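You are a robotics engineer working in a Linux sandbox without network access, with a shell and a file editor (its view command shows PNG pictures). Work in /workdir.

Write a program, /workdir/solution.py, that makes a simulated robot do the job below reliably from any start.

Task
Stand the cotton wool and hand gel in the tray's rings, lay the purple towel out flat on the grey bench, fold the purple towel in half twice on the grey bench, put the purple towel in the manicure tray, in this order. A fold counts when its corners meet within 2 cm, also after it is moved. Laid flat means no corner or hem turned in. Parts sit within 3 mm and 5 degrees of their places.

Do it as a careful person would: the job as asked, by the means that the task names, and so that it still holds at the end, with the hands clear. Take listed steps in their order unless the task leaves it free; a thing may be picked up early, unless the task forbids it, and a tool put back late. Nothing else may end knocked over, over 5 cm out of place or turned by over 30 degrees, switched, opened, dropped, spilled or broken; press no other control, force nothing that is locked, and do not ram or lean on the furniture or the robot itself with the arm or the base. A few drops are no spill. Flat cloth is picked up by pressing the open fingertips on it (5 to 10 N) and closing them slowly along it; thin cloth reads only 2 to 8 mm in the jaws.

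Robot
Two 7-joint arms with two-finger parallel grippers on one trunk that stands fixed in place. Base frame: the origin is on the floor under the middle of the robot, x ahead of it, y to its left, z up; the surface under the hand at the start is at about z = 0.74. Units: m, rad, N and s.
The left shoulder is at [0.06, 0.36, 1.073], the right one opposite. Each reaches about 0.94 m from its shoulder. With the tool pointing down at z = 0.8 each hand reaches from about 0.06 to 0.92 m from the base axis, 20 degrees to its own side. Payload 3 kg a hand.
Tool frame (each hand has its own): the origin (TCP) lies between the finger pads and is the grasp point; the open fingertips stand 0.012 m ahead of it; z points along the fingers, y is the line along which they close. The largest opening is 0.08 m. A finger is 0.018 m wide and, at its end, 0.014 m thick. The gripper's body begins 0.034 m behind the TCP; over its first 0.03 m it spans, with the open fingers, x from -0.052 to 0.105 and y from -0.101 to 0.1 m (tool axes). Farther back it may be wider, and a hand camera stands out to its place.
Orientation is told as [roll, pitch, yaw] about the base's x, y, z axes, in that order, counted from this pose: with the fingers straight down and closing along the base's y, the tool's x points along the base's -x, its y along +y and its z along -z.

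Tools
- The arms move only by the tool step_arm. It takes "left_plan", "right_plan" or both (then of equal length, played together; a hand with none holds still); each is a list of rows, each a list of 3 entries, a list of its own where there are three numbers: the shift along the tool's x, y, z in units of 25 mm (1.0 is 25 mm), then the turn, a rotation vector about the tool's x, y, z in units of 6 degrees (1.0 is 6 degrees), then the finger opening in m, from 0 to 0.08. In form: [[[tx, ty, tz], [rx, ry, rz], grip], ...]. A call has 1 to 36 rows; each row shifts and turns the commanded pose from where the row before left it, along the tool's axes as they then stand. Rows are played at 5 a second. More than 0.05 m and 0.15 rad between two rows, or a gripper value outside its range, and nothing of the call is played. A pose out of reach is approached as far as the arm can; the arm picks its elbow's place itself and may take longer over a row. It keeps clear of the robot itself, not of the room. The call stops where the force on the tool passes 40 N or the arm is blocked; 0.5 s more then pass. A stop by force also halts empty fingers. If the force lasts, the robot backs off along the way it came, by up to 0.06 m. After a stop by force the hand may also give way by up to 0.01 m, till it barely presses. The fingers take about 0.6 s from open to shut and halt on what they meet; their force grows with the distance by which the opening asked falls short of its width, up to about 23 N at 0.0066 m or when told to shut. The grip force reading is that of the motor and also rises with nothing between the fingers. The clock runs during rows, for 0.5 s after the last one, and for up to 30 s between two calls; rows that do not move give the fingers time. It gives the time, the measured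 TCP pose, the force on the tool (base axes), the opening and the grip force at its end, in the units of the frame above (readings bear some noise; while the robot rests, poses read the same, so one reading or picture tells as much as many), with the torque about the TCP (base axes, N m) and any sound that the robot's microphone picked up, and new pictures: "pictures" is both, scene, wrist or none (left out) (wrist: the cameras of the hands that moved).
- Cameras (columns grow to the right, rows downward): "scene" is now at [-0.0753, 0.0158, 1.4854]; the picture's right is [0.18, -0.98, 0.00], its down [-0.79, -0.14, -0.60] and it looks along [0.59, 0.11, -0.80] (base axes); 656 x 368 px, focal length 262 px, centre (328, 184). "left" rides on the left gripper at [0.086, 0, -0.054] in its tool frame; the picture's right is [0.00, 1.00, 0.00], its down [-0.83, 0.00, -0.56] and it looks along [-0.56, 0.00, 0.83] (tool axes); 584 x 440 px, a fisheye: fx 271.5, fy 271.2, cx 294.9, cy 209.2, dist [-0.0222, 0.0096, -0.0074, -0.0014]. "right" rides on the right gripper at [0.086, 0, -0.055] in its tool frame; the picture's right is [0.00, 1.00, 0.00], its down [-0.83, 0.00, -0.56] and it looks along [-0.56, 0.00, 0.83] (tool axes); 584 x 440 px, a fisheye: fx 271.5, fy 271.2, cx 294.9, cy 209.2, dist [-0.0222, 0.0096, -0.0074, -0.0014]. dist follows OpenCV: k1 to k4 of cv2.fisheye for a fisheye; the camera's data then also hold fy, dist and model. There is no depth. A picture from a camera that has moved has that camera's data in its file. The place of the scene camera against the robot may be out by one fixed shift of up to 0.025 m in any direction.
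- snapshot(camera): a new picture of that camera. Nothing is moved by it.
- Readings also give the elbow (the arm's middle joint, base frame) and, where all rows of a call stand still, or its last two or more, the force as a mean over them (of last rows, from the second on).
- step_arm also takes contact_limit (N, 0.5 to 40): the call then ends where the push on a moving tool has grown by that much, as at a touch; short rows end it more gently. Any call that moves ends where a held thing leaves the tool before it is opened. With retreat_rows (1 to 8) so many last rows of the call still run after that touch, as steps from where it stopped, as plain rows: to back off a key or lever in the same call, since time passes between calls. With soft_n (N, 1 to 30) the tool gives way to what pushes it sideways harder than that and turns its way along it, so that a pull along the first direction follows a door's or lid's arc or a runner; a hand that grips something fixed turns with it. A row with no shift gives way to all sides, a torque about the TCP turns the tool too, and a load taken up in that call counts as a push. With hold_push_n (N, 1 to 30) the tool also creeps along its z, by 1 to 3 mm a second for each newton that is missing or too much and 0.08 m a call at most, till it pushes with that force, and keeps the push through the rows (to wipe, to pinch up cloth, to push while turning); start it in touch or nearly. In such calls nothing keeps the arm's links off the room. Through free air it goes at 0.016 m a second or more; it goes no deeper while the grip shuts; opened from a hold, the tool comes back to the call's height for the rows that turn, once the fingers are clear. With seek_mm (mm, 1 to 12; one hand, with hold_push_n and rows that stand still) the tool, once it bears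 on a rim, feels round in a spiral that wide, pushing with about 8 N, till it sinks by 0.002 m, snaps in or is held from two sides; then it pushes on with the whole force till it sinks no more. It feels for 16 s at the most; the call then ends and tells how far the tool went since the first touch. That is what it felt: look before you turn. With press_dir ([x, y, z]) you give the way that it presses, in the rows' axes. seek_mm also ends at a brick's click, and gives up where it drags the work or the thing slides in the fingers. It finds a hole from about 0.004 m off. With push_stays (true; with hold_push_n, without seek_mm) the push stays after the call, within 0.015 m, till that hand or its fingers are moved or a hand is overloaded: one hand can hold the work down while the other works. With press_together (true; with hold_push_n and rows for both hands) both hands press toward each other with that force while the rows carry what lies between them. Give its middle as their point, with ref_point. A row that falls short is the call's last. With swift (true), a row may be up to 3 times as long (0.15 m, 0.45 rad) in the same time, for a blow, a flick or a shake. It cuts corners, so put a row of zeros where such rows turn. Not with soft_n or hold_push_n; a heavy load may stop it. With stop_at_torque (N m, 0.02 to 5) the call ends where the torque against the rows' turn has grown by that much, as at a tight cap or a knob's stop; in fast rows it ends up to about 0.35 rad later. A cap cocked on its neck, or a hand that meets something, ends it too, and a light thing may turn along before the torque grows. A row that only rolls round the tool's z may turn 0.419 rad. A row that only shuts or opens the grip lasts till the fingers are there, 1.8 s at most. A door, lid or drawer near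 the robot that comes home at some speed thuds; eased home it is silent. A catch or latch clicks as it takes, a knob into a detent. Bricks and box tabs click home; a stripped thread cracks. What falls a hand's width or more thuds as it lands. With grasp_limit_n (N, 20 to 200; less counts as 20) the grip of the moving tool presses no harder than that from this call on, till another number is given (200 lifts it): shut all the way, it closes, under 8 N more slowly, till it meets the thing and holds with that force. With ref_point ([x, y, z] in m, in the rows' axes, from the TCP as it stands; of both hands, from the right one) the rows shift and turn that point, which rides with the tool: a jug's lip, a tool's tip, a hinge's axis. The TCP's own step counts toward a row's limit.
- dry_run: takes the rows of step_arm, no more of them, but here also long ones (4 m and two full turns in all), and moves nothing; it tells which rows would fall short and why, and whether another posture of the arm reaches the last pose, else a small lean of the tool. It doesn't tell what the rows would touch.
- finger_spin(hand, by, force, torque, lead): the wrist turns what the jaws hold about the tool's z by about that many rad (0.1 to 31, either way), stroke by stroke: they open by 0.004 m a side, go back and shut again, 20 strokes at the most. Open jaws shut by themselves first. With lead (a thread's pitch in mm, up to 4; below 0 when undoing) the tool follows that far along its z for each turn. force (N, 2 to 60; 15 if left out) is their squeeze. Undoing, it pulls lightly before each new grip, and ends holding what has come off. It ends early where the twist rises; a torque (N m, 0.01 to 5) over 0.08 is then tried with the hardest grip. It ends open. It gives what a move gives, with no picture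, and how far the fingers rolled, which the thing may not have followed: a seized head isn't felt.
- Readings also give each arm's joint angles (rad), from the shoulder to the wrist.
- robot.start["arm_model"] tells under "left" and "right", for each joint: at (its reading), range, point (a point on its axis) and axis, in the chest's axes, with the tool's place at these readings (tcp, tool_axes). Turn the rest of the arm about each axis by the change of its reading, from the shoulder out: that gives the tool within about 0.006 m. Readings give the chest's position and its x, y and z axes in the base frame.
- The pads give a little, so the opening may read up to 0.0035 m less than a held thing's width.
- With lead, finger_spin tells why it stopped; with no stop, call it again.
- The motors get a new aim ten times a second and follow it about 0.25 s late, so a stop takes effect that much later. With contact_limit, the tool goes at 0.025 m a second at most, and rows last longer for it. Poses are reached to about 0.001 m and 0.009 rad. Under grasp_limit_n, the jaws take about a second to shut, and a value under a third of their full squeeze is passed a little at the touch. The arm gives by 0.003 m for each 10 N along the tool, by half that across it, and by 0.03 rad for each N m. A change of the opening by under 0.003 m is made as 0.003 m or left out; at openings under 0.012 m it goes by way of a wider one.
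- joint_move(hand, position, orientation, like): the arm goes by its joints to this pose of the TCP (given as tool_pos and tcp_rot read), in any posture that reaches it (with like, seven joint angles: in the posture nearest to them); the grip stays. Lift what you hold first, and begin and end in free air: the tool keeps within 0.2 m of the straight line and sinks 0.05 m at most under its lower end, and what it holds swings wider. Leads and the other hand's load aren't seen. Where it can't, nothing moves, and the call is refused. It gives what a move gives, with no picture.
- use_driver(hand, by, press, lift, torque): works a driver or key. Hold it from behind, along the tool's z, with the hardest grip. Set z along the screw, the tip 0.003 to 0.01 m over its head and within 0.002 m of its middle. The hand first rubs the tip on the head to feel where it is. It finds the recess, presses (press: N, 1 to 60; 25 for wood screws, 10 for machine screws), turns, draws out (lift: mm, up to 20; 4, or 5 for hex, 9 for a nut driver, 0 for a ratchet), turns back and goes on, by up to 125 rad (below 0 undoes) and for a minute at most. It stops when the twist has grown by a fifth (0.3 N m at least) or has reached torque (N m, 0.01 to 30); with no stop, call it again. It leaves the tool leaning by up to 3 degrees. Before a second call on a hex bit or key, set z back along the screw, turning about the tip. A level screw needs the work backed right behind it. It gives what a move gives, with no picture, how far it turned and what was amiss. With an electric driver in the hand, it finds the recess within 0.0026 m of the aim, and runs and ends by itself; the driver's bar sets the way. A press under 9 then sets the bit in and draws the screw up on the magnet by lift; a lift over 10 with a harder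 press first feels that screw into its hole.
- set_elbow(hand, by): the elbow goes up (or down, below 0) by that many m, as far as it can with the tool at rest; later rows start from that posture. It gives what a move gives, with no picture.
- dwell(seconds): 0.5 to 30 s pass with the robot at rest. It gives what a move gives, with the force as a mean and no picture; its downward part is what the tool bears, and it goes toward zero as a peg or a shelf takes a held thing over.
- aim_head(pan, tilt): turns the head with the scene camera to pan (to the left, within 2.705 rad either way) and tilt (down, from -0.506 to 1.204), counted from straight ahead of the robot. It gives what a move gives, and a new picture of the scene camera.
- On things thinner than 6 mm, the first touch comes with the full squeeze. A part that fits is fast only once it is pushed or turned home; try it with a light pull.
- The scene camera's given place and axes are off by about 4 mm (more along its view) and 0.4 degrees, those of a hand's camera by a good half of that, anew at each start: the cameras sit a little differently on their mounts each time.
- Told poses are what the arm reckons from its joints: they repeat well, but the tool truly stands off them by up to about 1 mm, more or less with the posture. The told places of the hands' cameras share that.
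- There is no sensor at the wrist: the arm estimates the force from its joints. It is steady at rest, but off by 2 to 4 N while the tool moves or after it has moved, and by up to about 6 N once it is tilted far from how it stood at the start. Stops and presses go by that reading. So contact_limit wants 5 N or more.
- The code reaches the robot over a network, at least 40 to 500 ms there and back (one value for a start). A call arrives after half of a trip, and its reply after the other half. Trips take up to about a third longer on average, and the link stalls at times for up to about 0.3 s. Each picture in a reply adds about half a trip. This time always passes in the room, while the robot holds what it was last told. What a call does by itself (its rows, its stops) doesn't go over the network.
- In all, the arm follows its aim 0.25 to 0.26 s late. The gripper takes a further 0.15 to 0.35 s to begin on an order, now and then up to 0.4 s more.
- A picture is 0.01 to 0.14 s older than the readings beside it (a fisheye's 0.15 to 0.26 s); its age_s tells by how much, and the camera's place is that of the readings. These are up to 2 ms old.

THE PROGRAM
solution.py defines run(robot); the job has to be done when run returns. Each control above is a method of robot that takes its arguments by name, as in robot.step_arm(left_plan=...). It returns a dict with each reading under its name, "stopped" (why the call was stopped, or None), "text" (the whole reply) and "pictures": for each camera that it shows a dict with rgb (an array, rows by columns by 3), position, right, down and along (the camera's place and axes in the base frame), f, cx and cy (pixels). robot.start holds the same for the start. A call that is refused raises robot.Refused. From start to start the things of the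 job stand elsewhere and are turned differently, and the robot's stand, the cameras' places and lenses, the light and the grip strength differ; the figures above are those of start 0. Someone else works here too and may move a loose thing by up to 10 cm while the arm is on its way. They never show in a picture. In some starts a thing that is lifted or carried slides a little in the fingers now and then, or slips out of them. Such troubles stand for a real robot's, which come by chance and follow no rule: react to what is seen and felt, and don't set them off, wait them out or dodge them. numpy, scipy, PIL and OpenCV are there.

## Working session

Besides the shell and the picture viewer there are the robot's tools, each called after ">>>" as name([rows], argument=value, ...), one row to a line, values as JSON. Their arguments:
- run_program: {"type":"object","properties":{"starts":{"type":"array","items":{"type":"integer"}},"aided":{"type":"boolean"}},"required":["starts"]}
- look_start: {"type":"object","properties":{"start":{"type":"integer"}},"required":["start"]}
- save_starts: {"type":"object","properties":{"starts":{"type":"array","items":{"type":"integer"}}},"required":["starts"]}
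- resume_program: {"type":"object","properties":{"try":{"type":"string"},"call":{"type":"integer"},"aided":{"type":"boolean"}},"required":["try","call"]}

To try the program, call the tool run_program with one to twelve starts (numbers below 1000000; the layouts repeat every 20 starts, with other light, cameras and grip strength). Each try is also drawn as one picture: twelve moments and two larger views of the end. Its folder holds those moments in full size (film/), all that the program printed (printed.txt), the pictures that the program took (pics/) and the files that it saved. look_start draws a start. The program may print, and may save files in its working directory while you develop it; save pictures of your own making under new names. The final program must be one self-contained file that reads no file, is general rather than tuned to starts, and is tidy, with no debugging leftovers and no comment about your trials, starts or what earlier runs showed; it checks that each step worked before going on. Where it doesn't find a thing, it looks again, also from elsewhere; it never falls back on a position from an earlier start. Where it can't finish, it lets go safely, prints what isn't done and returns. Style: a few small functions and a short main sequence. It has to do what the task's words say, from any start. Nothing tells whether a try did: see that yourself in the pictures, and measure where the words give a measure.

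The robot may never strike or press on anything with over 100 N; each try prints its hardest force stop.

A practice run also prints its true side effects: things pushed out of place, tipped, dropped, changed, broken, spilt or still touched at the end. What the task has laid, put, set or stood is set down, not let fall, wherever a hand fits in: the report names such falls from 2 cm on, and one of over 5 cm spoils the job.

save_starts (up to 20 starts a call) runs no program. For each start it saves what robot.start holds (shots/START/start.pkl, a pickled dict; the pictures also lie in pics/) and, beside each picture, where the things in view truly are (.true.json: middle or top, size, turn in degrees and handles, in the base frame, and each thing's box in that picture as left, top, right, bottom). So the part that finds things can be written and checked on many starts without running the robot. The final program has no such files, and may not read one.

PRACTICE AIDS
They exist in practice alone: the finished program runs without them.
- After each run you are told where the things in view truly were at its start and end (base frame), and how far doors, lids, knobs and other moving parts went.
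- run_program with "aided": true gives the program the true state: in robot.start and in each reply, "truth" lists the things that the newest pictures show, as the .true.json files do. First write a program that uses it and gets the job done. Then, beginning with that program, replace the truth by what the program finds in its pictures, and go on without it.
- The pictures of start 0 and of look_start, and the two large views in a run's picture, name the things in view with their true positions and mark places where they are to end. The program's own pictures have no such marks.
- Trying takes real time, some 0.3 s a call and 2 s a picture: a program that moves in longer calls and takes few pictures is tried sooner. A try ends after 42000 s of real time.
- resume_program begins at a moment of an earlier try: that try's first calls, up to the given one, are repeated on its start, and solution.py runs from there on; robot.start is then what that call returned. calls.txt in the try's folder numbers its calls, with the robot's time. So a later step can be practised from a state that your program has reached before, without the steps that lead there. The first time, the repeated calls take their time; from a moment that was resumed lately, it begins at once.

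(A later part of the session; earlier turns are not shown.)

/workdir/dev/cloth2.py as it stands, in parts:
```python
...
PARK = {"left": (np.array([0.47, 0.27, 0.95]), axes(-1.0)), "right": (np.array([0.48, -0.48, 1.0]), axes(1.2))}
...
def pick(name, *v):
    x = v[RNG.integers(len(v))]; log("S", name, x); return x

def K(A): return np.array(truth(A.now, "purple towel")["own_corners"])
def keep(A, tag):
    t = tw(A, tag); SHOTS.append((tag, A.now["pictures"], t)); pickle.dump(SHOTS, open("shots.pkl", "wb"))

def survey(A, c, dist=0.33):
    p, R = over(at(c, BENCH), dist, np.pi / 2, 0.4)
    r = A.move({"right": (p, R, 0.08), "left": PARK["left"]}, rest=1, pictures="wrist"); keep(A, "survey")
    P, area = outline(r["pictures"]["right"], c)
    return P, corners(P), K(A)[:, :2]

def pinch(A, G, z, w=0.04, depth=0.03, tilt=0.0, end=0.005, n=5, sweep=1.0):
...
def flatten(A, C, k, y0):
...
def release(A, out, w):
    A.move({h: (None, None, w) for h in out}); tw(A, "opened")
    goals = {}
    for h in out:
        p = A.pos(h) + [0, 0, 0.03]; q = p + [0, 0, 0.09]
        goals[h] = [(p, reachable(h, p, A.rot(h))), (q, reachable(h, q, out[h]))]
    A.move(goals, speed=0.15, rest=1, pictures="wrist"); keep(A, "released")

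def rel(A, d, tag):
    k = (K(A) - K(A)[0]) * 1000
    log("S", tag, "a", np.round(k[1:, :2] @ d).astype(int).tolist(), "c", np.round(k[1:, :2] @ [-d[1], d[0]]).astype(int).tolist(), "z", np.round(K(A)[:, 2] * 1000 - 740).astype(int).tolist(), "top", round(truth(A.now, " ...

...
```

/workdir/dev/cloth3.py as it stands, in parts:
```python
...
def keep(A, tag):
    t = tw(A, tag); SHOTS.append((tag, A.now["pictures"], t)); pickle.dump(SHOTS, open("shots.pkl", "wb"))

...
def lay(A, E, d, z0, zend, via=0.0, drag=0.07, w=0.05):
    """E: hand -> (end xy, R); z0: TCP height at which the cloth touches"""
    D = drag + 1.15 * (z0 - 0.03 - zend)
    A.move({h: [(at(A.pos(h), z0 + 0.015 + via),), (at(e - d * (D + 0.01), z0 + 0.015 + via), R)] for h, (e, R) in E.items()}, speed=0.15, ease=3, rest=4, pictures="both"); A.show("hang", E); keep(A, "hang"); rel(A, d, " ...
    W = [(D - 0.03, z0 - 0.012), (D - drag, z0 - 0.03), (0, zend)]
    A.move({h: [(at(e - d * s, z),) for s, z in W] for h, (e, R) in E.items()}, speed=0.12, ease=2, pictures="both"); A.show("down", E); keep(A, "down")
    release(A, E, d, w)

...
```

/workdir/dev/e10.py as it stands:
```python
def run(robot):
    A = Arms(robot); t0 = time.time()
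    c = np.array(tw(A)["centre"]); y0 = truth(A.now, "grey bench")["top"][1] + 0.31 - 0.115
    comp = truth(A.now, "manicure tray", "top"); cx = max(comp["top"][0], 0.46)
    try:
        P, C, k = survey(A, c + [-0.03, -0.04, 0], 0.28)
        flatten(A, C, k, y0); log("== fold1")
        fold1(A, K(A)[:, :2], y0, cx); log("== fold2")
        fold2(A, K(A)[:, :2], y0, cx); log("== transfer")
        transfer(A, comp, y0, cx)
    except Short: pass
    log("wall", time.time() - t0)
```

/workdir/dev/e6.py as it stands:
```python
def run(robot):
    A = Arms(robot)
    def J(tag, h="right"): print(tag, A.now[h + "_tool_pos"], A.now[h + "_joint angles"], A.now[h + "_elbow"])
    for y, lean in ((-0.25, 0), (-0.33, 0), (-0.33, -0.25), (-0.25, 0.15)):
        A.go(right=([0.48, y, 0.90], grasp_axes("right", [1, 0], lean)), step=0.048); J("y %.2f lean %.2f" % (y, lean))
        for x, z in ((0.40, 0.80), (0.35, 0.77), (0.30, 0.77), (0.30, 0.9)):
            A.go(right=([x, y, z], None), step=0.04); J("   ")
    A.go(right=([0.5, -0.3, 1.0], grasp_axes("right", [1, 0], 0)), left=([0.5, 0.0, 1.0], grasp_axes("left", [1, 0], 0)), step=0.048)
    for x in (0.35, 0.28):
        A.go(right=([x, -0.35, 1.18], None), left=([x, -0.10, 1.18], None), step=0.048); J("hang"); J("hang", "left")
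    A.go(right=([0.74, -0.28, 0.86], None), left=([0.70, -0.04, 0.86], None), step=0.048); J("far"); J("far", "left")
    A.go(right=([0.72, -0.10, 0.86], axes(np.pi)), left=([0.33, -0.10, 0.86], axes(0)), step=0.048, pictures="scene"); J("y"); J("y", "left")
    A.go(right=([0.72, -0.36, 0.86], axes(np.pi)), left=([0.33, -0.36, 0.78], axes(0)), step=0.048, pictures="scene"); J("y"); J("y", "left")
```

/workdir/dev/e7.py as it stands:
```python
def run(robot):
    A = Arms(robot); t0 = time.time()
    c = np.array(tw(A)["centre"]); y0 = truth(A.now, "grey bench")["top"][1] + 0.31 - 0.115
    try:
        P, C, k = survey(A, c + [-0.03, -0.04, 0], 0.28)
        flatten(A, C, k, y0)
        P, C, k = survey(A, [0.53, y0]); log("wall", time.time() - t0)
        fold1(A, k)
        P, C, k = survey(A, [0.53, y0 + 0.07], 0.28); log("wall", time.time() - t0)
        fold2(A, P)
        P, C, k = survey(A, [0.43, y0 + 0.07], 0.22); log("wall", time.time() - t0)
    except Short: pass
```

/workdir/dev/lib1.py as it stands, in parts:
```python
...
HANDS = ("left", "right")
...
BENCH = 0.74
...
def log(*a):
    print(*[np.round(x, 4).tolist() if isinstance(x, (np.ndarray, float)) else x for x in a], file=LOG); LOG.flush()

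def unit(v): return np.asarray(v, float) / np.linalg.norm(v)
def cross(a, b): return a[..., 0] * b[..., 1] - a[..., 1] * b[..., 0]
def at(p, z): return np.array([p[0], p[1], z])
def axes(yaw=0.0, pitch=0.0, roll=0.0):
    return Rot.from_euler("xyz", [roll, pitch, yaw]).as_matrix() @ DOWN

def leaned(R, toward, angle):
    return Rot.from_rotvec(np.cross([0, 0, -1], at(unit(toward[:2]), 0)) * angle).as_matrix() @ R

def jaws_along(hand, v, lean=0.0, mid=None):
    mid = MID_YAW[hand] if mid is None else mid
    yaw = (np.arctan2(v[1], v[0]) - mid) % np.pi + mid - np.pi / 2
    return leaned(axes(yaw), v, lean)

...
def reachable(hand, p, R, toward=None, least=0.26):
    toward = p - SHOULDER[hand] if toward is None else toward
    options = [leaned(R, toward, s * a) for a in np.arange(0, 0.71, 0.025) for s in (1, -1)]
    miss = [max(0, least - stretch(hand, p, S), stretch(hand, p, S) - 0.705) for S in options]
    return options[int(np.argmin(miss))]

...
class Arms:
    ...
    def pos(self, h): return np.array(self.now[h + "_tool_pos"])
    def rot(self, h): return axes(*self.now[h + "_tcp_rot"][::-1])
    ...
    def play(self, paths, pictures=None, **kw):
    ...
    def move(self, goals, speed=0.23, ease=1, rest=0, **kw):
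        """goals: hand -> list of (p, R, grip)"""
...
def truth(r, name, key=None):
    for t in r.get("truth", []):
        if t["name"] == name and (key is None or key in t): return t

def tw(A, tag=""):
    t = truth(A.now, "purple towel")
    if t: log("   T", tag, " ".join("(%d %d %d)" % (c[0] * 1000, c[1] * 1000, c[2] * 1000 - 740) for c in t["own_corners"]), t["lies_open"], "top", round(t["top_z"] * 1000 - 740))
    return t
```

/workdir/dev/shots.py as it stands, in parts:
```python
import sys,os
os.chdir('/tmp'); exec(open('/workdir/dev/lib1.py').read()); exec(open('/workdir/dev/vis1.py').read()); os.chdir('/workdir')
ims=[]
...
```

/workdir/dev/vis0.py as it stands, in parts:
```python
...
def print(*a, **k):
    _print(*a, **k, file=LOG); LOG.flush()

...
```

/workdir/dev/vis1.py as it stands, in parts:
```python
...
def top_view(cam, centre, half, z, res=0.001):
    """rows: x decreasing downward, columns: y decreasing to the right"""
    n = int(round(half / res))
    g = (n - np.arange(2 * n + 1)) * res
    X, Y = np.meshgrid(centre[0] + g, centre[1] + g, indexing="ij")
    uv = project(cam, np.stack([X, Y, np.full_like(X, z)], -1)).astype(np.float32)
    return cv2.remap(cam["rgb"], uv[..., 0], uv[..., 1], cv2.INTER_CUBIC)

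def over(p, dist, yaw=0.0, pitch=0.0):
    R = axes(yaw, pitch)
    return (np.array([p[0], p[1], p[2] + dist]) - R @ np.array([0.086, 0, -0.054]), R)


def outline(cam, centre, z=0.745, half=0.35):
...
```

View /workdir/dev/v.png

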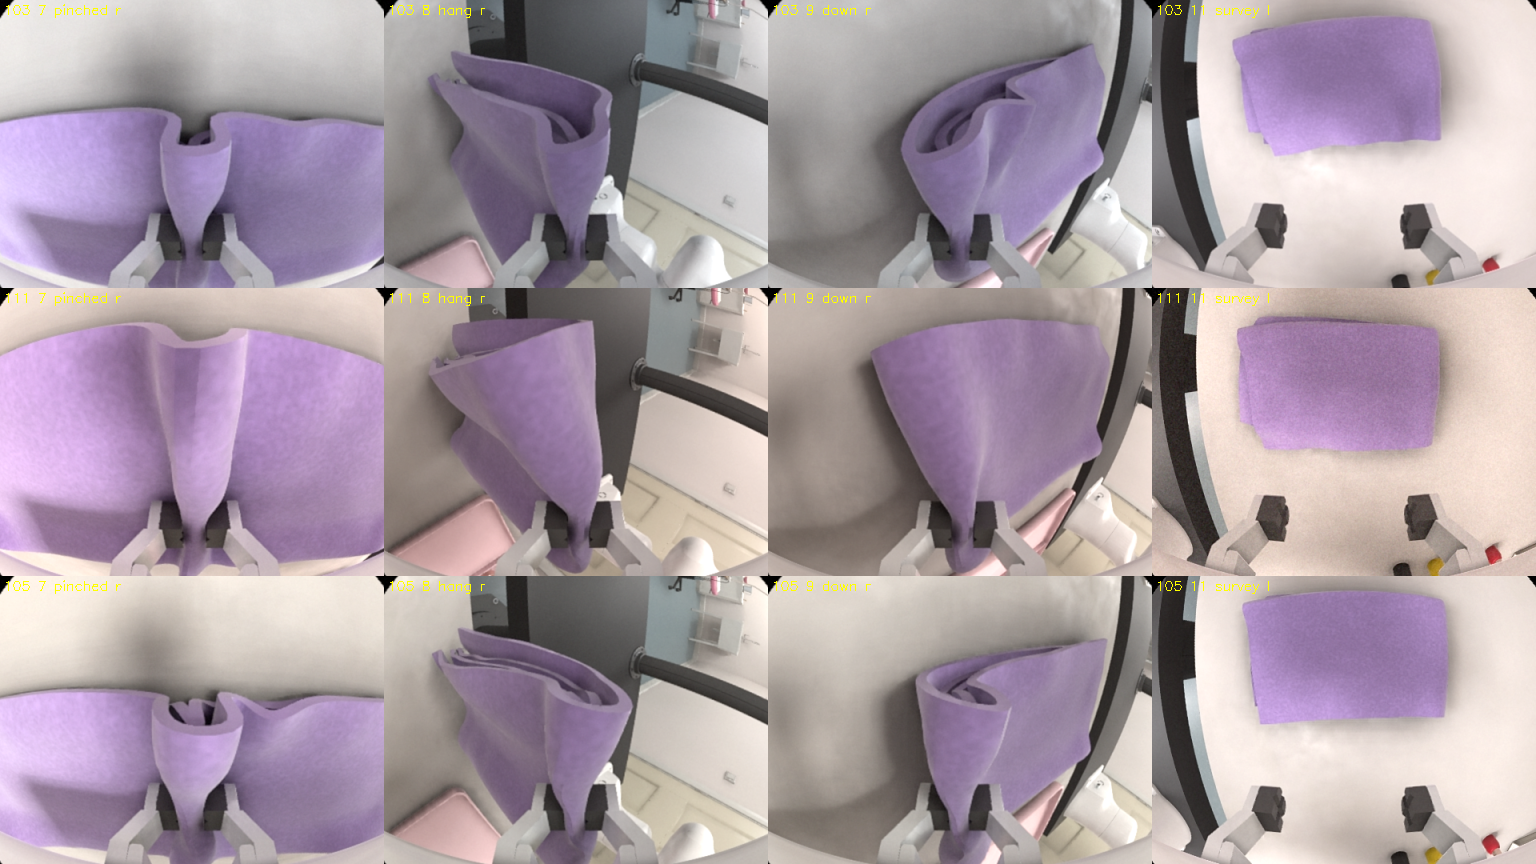

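```bash
cd /workdir
cat > /tmp/a.py <<'E'
import sys; sys.path.insert(0,'dev')
import pickle,numpy as np,cv2,json,glob
src=open('dev/vis1.py').read(); exec(src)
ims=[]
for s in (0,3):
    st=pickle.load(open(f'shots/{s}/start.pkl','rb'))
    cam=st['pictures']['scene']
    im=top_view(cam,(0.3,0),0.5,0.74,0.002)[:,:,::-1].copy()
    im=np.clip(255*(im/255.)**0.6,0,255).astype(np.uint8)
    for x in np.arange(0,0.35,0.05):
        r=int(250-(x-0.3)/0.002); cv2.line(im,(240,r),(260,r),(0,255,255),1); cv2.putText(im,'%.2f'%x,(262,r+4),0,0.35,(0,255,255),1)
    ims.append(im)
cv2.imwrite('dev/v.png',np.hstack(ims))
for s in range(20):
    t=json.load(open(glob.glob(f'shots/{s}/pics/*scene.true.json')[0]))['things']
    b=[x for x in t if x['name']=='grey bench'][0]; print(s,b['top'],b['size'],b['yaw'],end=' | ')
print(st['arm_model']['left'])
E
python3 /tmp/a.py
```

```text
0 [0.647, -0.31, 0.74] [2.06, 0.782] 90.0 | 1 [0.647, -0.31, 0.74] [2.06, 0.782] 90.0 | 2 [0.647, -0.41, 0.74] [2.06, 0.782] 90.0 | 3 [0.647, -0.26, 0.74] [2.06, 0.782] 90.0 | 4 [0.647, -0.31, 0.74] [2.06, 0.782] 90.0 | 5 [0.647, -0.31, 0.74] [2.06, 0.782] 90.0 | 6 [0.647, -0.41, 0.74] [2.06, 0.782] 90.0 | 7 [0.647, -0.31, 0.74] [2.06, 0.782] 90.0 | 8 [0.647, -0.31, 0.74] [2.06, 0.782] 90.0 | 9 [0.647, -0.31, 0.74] [2.06, 0.782] 90.0 | 10 [0.647, -0.31, 0.74] [2.06, 0.782] 90.0 | 11 [0.647, -0.31, 0.74] [2.06, 0.782] 90.0 | 12 [0.647, -0.31, 0.74] [2.06, 0.782] 90.0 | 13 [0.647, -0.41, 0.74] [2.06, 0.782] 90.0 | 14 [0.647, -0.21, 0.74] [2.06, 0.782] 90.0 | 15 [0.647, -0.31, 0.74] [2.06, 0.782] 90.0 | 16 [0.647, -0.31, 0.74] [2.06, 0.782] 90.0 | 17 [0.647, -0.36, 0.74] [2.06, 0.782] 90.0 | 18 [0.647, -0.31, 0.74] [2.06, 0.782] 90.0 | 19 [0.647, -0.31, 0.74] [2.06, 0.782] 90.0 | {'at': [0.06283, -0.49445,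 0.0548, 2.58623, 0.03054, 1.0479, 0.09599], 'range': [[-2.86234, 2.86234], [-1.72788, 1.72788], [-2.86234, 2.86234], [0.10472, 3.03687], [-2.86234, 2.86234], [-0.57596, 3.12414], [-3.64774, 2.07694]], 'point': [[0.06, 0.36, 0.0], [0.06, 0.36, 0.0], [-0.0897, 0.3694, 0.2782], [-0.0176, 0.3604, 0.3172], [0.3545, 0.322, 0.1975], [0.3545, 0.322, 0.1975], [0.4422, 0.3135, 0.0906]], 'axis': [[0.0, 0.0, -1.0], [0.0628, 0.998, 0.0], [0.4736, -0.0298, -0.8802], [0.1109, 0.9935, 0.026], [-0.8631, 0.0833, 0.4982], [0.0958, 0.9954, -0.0005], [-0.0014, 0.0006, 1.0]], 'slides': [False, False, False, False, False, False, False], 'tcp': [0.4424, 0.3134, -0.0094], 'tool_axes': [[-1.0, -0.0001, -0.0014], [-0.0001, 1.0, -0.0006], [0.0014, -0.0006, -1.0]]}
```

View /workdir/dev/v.png

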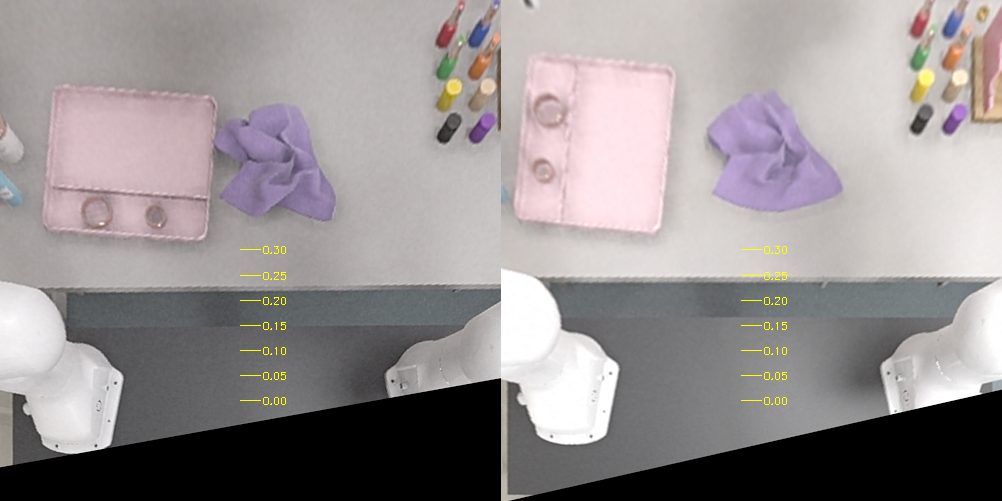

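```bash
cd /workdir; grep -n "pinch(" dev/cloth1.py dev/e7.py dev/e6.py dev/cloth3.py | cut -c1-220; python3 - <<'E'
import json,glob,numpy as np
T=[]
for s in range(20):
    t=json.load(open(glob.glob(f'shots/{s}/pics/*scene.true.json')[0]))['things']
    b=[x for x in t if x['name']=='grey bench'][0]
    tr=[x for x in t if x['name']=='manicure tray']
    print(s,'off %.2f'%(b['top'][1]+.31),tr[0]['centre'][:2],tr[0]['yaw'],tr[1]['top'][:2])
    T.append(tr[0]['centre'][:2])
open('dev/lay.py','w').write('TRAYS = np.array(%s)\ndef layout(A): return int(np.argmin(np.linalg.norm(TRAYS - truth(A.now, "manicure tray", "centre")["centre"][:2], axis=1)))\n'%T)
E
```

```text
dev/cloth1.py:14:def pinch(A, G, z, w=0.04, depth=0.03, tilt=0.0, end=0.005, n=5, sweep=1.0, via=None):
dev/cloth1.py:35:    pinch(A, G, 0.7545)
dev/cloth1.py:69:    pinch(A, G, 0.7545)
dev/cloth1.py:78:    pinch(A, G, 0.7535, w=0.05, depth=0.038, tilt=0.12, end=0.01)
dev/cloth3.py:19:def pinch(A, G, z, w=0.04, depth=0.03, tilt=0.0, end=0.005, n=5, sweep=1.0):
dev/cloth3.py:40:    pinch(A, G, 0.7545)
dev/cloth3.py:78:    pinch(A, G, 0.754, w=w, depth=w / 2, sweep=0, n=5)
dev/cloth3.py:91:    pinch(A, {h: (P[h], v, R(h, v)) for h in HANDS}, 0.7595, w=w, depth=w / 2, sweep=0, n=6)
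dev/cloth3.py:102:    pinch(A, {"left": (e, -Y, axes(0))}, 0.753, w=depth + 0.012, depth=depth, tilt=tilt, end=0.01, n=6); rel(A, Y, "pinched")
0 off 0.00 [0.489, 0.246] -5.0 [0.532, 0.242]
1 off 0.00 [0.558, 0.272] -90.0 [0.559, 0.228]
2 off -0.10 [0.559, 0.149] -6.0 [0.602, 0.144]
3 off 0.05 [0.504, 0.308] -96.0 [0.5, 0.265]
4 off 0.00 [0.477, 0.251] -93.0 [0.475, 0.208]
5 off 0.00 [0.454, 0.253] -174.0 [0.41, 0.248]
6 off -0.10 [0.557, 0.162] -89.0 [0.557, 0.119]
7 off 0.00 [0.534, 0.255] -101.0 [0.526, 0.212]
8 off 0.00 [0.497, 0.242] -81.0 [0.504, 0.199]
9 off 0.00 [0.438, 0.243] -93.0 [0.436, 0.199]
10 off 0.00 [0.464, 0.257] -99.0 [0.457, 0.214]
11 off 0.00 [0.438, 0.243] -88.0 [0.439, 0.199]
12 off 0.00 [0.466, 0.263] -83.0 [0.471, 0.22]
13 off -0.10 [0.433, 0.148] -92.0 [0.432, 0.104]
14 off 0.10 [0.492, 0.364] -87.0 [0.494, 0.321]
15 off 0.00 [0.491, 0.269] -88.0 [0.492, 0.225]
16 off 0.00 [0.485, 0.268] -90.0 [0.485, 0.224]
17 off -0.05 [0.476, 0.2] 90.0 [0.477, 0.243]
18 off 0.00 [0.509, 0.267] -95.0 [0.505, 0.224]
19 off 0.00 [0.481, 0.247] -81.0 [0.487, 0.204]
```

```bash
cd /workdir; grep -n "pinch" dev/e7.py dev/e6.py dev/e5.py | cut -c1-200; grep -h "pinch\b" runs/013_start10[235]/calls.txt | head -3; grep -n "fold2" -A4 runs/013_start103/log.txt | head -12 | cut -c1-200; grep -h '"z"\|0.75' dev/e9.py | head -5; sed -n 1,40p dev/e9.py | cut -c1-200
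```

```text
dev/e5.py:11:    pinch2(A, G, 0.754); print("wall", time.time() - t0)
25:== fold2
26-S w2 0.07
27-S across 0.045
28-S lean2 0.8
29-   T pinched (323 -129 10) (322 -120 3) (711 -122 3) (710 -132 16) 0.47 top 31
    for hands, s, z, d in [(HANDS, 0.06, 0.7605, 0.02), (HANDS, 0.06, 0.7625, -0.02), (HANDS, 0.025, 0.766, 0.02), (HANDS, 0.025, 0.763, -0.02), (HANDS, 0.06, 0.758, 0.02), (("left",), 0.06, 0.761, -0.02), (("right",), 0.10, 0.761, 0.02)]:
def run(robot):
    A = Arms(robot)
    A.move({h: (None, None, 0.0) for h in HANDS}, pictures="wrist"); tw(A)
    for hands, s, z, d in [(HANDS, 0.06, 0.7605, 0.02), (HANDS, 0.06, 0.7625, -0.02), (HANDS, 0.025, 0.766, 0.02), (HANDS, 0.025, 0.763, -0.02), (HANDS, 0.06, 0.758, 0.02), (("left",), 0.06, 0.761, -0
        k0 = K(A); mid = {"left": (k0[0] + k0[1]) / 2, "right": (k0[2] + k0[3]) / 2}
        P = {h: mid[h][:2] + [0.06 if h == "left" else -0.06, 0.135 - s] for h in hands}
        A.move({h: [(at(P[h], 0.785),)] for h in hands})
        A.move({h: (at(P[h], z),) for h in hands}, speed=0.05); F = [round(A.now[h + "_wrist_force"][2]) for h in hands]
        A.move({h: (at(P[h] + Y * d, z),) for h in hands}, speed=0.025)
        A.move({h: (at(A.pos(h), 0.785),) for h in hands}, speed=0.1)
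        log(len(hands), s, z, d, "F", F, "moved", np.round((K(A) - k0) * 1000)[:, :2].astype(int).tolist(), "top", truth(A.now, "purple towel")["top_z"])
    A.move({h: (at(A.pos(h), 0.87),) for h in HANDS}, pictures="wrist"); keep(A, "end")
```

```bash
cd /workdir; python3 - <<'E'
src=open('dev/cloth2.py').read()
head=src[:src.index('def rel(')]
new='''
def left_of(d): return np.array([-d[1], d[0]])
def rel(A, order, d, tag):
    k = (K(A)[order] - K(A)[order[0]]) * 1000
    m = max(np.linalg.norm(a[:2] - b[:2]) for a in k for b in k)
    log("S", tag, "a", *np.round(k[1:, :2] @ d).astype(int), "c", *np.round(-k[1:, :2] @ left_of(d)).astype(int), "z", *np.round(K(A)[order, 2] * 1000 - 740).astype(int), "MAX %d" % m)

def fold1(A, ys, xs=0.51):
    k = K(A)[:, :2]; i = np.argsort(k[:, 0])
    near, far = sorted(i[:2], key=lambda j: -k[j, 1]), sorted(i[2:], key=lambda j: -k[j, 1])
    order = [far[0], far[1], near[1], near[0]]
    a, b = k[near].mean(0), k[far].mean(0)
    u = unit(b - a); v = left_of(u)
    w, inset, bias = 0.04, 0.02, 0.007
    P = {"left": a + inset * u - bias * v, "right": b - inset * u - bias * v}
    G = {h: (P[h] - v * w / 2, v, jaws_along(h, v, mid=m)) for h, m in zip(HANDS, (0, np.pi))}
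    y0 = a[1]
    A.move({"left": [([P["left"][0] + 0.05, y0 + 0.16, 0.90], axes(-0.5)), (at(P["left"], 0.88), G["left"][2])], "right": [([P["right"][0], y0 - 0.12, 0.90], axes(2.4)), (at(P["right"], 0.88), G["right"][2])]})
    pinch(A, G, 0.7542, w=w, depth=w)
    half = np.linalg.norm(P["left"] - P["right"]) / 2
    E = {h: (np.array([xs + s * half, ys + 0.05]), axes(np.pi * (s > 0))) for h, s in (("left", -1), ("right", 1))}
    z0, zend = 0.88, 0.772
    D = 0.07 + 1.15 * (z0 - 0.03 - zend)
    A.move({h: [(at(A.pos(h), z0 + 0.025), R), (at(e - Y * (D + 0.02), z0 + 0.025), R)] for h, (e, R) in E.items()}, speed=0.15, ease=3, rest=4)
    W = [(D - 0.03, z0 - 0.012)] + list(zip(np.linspace(D - 0.07, 0, 5), np.linspace(z0 - 0.03, zend, 5)))
    A.move({h: [(at(e - Y * s, z), R) for s, z in W] for h, (e, R) in E.items()}, speed=0.12, ease=2)
    release(A, {h: E[h][1] for h in E}, 0.075)
    k = K(A)[order, :2] * 1000
    log("S fold1 far", np.round(k[1] - k[0]).astype(int) * [1, -1], "near", np.round(k[2] - k[3]).astype(int) * [1, -1], "y", round(k[0, 1] - ys * 1000))
    return order

def fold2(A, order, m, beta, tg, tr, across):
    k = K(A)[order, :2]
    b, a = k[:2].mean(0), k[2:].mean(0)
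    u = unit(b - a); v = left_of(u); L = np.linalg.norm(b - a)
    n = u * np.cos(beta) + v * np.sin(beta)
    w = 0.055; depth = w + m
    e = a + v * across; g = e + n * depth
    yaw = np.arctan2(u[1], u[0]) + np.pi / 2
    def pose(p, s, tilt):
        ang = beta * s
        return p, leaned(axes(yaw + ang), u * np.cos(ang) + v * np.sin(ang), tilt)
    A.move({"left": [([0.40, a[1] + 0.3, 0.95], axes(-0.5)), PARK["left"]], "right": [([0.62, a[1] - 0.1, 0.92], axes(2.0)), pose(at(g - n * w / 2, 0.83), 1, 0)]})
    z = 0.7585 if m > 0 else 0.7515
    t0 = 0.0 if m > 0 else 0.11
    def closing(o):
        t = t0 + (max(tg, t0) - t0) * (w - o) / (w - 0.008)
        return pose(at(g - n * o / 2, z + (o / 2 + 0.007) * np.sin(t) * (1 if m < 0 else 0.3)), 1, t)
    p, R = closing(w)
    A.move({"right": (p + [0, 0, 0.025], R, w)}); A.move({"right": (p, R)}, speed=0.05); F = round(A.now["right_wrist_force"][2])
    path = [(*closing(o), o if o > 0.0125 else 0.0) for o in np.linspace(w, 0.008, 7)[1:]]
    A.play({"right": path + path[-1:] * 2}, pictures="wrist"); keep(A, "pinched")
    log("S F", F, "o", round(A.now["right_opening"] * 1000, 1), "z", *np.round(K(A)[order, 2][2:] * 1000 - 740))
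    k0 = K(A)[order[0], :2]; b = K(A)[order[:2], :2].mean(0)
    inset = (g - a) @ u
    T = b - u * (inset + 0.015) + v * ((g - a) @ v)
    M, r = (g + T) / 2, np.linalg.norm(g - T) / 2
    d = unit(T - g)
    way = [(20, 0.95), (50, 0.87), (90, 0.88), (125, 0.94), (150, 0.98), (168, 1.0)]
    pts = [pose(at(M - d * r * f * np.cos(np.radians(q)), 0.765 + r * f * np.sin(np.radians(q))), np.cos(np.radians(q)), np.interp(q, [20, 125], [max(tg, t0), -tr])) for q, f in way] + [pose(at(T, 0.778), -1, -tr)]
    A.move({"right": [(p, reachable("right", p, R, X, 0.24)) for p, R in pts]}, speed=0.14, ease=2, pictures="wrist"); keep(A, "down")
    log("S o", round(A.now["right_opening"] * 1000, 1), "drag", np.round((K(A)[order[0], :2] - k0) * 1000), "tilt %.2f" % np.arccos(-A.rot("right")[2, 2]))
    p = A.pos("right"); U = at(u * np.cos(beta) - v * np.sin(beta), 0)
    A.move({"right": (*pose(p + 0.012 * U, -1, -min(tr, 0.1)), 0.04)}, speed=0.02, rest=1, pictures="wrist"); keep(A, "opened"); rel(A, order, u, "opened")
    pts = [p + 0.058 * U, p + 0.07 * U + [0, 0, 0.025], p + 0.02 * U + [0, 0, 0.12]]
    R = pose(p, -1, 0)[1]
    A.move({"right": [(q, reachable("right", q, R, X, 0.25)) for q in pts]}, speed=0.08, rest=1, pictures="wrist"); keep(A, "brushed"); rel(A, order, u, "brushed")
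    return u

def stack(A, c, u, dist=0.25):
    p, R = over(at(c, BENCH), dist, 0, 0.45)
    r = A.move({"left": (p, reachable("left", p, R), 0.08), "right": PARK["right"]}, rest=1, pictures="wrist"); keep(A, "survey")
    P, _ = outline(r["pictures"]["left"], c, 0.753, 0.25)
    (cx, cy), _, ang = cv2.minAreaRect(P.astype(np.float32))
    ang = np.radians(ang); u = max((np.array([np.cos(q), np.sin(q)]) for q in ang + np.arange(4) * np.pi / 2), key=lambda d: d @ u)
    v = left_of(u)
    return u * (P @ u).min() + v * ((P @ v).min() + (P @ v).max()) / 2, u, np.ptp(P @ u), np.ptp(P @ v)

def transfer(A, order, comp, u, zc, tilt):
    c = K(A)[:, :2].mean(0) - 0.11 * u + 0.07 * left_of(u)
    e, u, ln, wd = stack(A, c, u)
    C = np.array(comp["top"][:2]); d = np.array([-np.sin(np.radians(comp["yaw"])), np.cos(np.radians(comp["yaw"]))]); d *= np.sign(d[0])
    S = C + d * (0.165 + 0.045)
    def P(e, u, z):
        p = at(e + 0.065 * u, z); return p, reachable("left", p, axes(np.arctan2(u[1], u[0])), u)
    A.move({"left": [P(e, u, 0.81)]}); A.move({"left": P(e, u, 0.767)}, speed=0.06); F = round(A.now["left_wrist_force"][2])
    s = max(0.0, (S - e) @ d)
    A.move({"left": [P(e + d * s * 0.8, unit(u + d), 0.767), P(e + d * s + (S - e - d * s) * 0.3, d, 0.767), P(S, d, 0.767)]}, speed=0.1, ease=2, pictures="wrist"); keep(A, "pushed")
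    A.move({"left": P(S, d, 0.82)}, speed=0.1); rel(A, order, d, "staged")
    e, u, ln, wd = stack(A, S + 0.11 * d, d)
    log("S F", F, "miss", np.round((e - S) * 1000), "deg %.0f" % np.degrees(cross(d, u)), "size %d %d" % (ln * 1000, wd * 1000))
    R = jaws_along("left", u, mid=0)
    depth = 0.045
    pinch(A, {"left": (e, u, R)}, 0.753, w=depth + 0.012, depth=depth, tilt=0.22, end=0.01, n=6); rel(A, order, d, "scooped")
    R = jaws_along("left", d, mid=0)
    def Q(s, z, t): p = at(C + d * s, z); return p, reachable("left", p, leaned(R, d, t), d, 0.25)
    s0 = (A.pos("left")[:2] - C) @ d
    A.move({"left": [Q(s0 - 0.015, zc - 0.01, tilt), Q(s0 - 0.04, zc, tilt), Q(0.05, zc, tilt)]}, speed=0.08, ease=2, pictures="both"); keep(A, "midway")
    A.move({"left": [Q(-0.02, zc, tilt), Q(-0.06, 0.775, 0.2)]}, speed=0.08, ease=2, pictures="wrist"); keep(A, "in"); rel(A, order, d, "in")
    A.move({"left": (*Q(-0.068, 0.775, 0.05), 0.04)}, speed=0.02, rest=1)
    A.move({"left": [Q(-0.095, 0.78, 0), Q(-0.10, 0.81, 0), Q(-0.05, 0.90, 0)]}, speed=0.08, rest=1, pictures="wrist"); keep(A, "out"); rel(A, order, d, "FINAL")
    e, u, ln, wd = stack(A, C, d)
    log("S at", np.round(np.array([(e + u * ln / 2 - C) @ d, (e + u * ln / 2 - C) @ left_of(d)]) * 1000), "deg %.0f" % np.degrees(cross(d, u)), "size %d %d" % (ln * 1000, wd * 1000))
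'''
open('dev/cloth4.py','w').write(head+new)
open('dev/e11.py','w').write('''
PAR = {1: (0.01, 0, 0, 0), 3: (0.01, 0, 0.3, 0.5), 4: (0.01, 0.5, 0, 0), 7: (0.01, 0.5, 0.3, 0.5), 8: (-0.012, 0, 0, 0), 9: (-0.012, 0, 0.3, 0.5), 10: (-0.012, 0.5, 0, 0), 11: (-0.012, 0.5, 0.3, 0.5),
       12: (0.01, 0, 0.3, 0.5), 15: (0.01, 0.5, 0.3, 0.5), 16: (-0.012, 0, 0.3, 0.5), 18: (-0.012, 0.5, 0.3, 0.5)}
def run(robot):
    A = Arms(robot); t0 = time.time(); lay = layout(A)
    c = np.array(tw(A)["centre"]); off = truth(A.now, "grey bench")["top"][1] + 0.31; y0 = off - 0.115
    comp = truth(A.now, "manicure tray", "top")
    try:
        P, C, k = survey(A, c + [-0.03, -0.04, 0], 0.28)
        flatten(A, C, k, y0); log("== fold1")
        order = fold1(A, -0.06 + 0.6 * off); log("== fold2")
        par = PAR[lay]; log("S", par)
        u = fold2(A, order, *par, 0.04 if par[1] == 0 else 0.015); log("== transfer")
        transfer(A, order, comp, u, pick("zc", 0.79, 0.805), 0.35)
    except Short: pass
    log("wall", time.time() - t0)
''')
E
cat dev/lib1.py dev/vis1.py dev/lay.py dev/cloth4.py dev/e11.py > solution.py; python3 -c "import ast;ast.parse(open('solution.py').read())"; python3 -m pyflakes solution.py 2>/dev/null | head; rm -f log.txt; nproc
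```

```text
2
```

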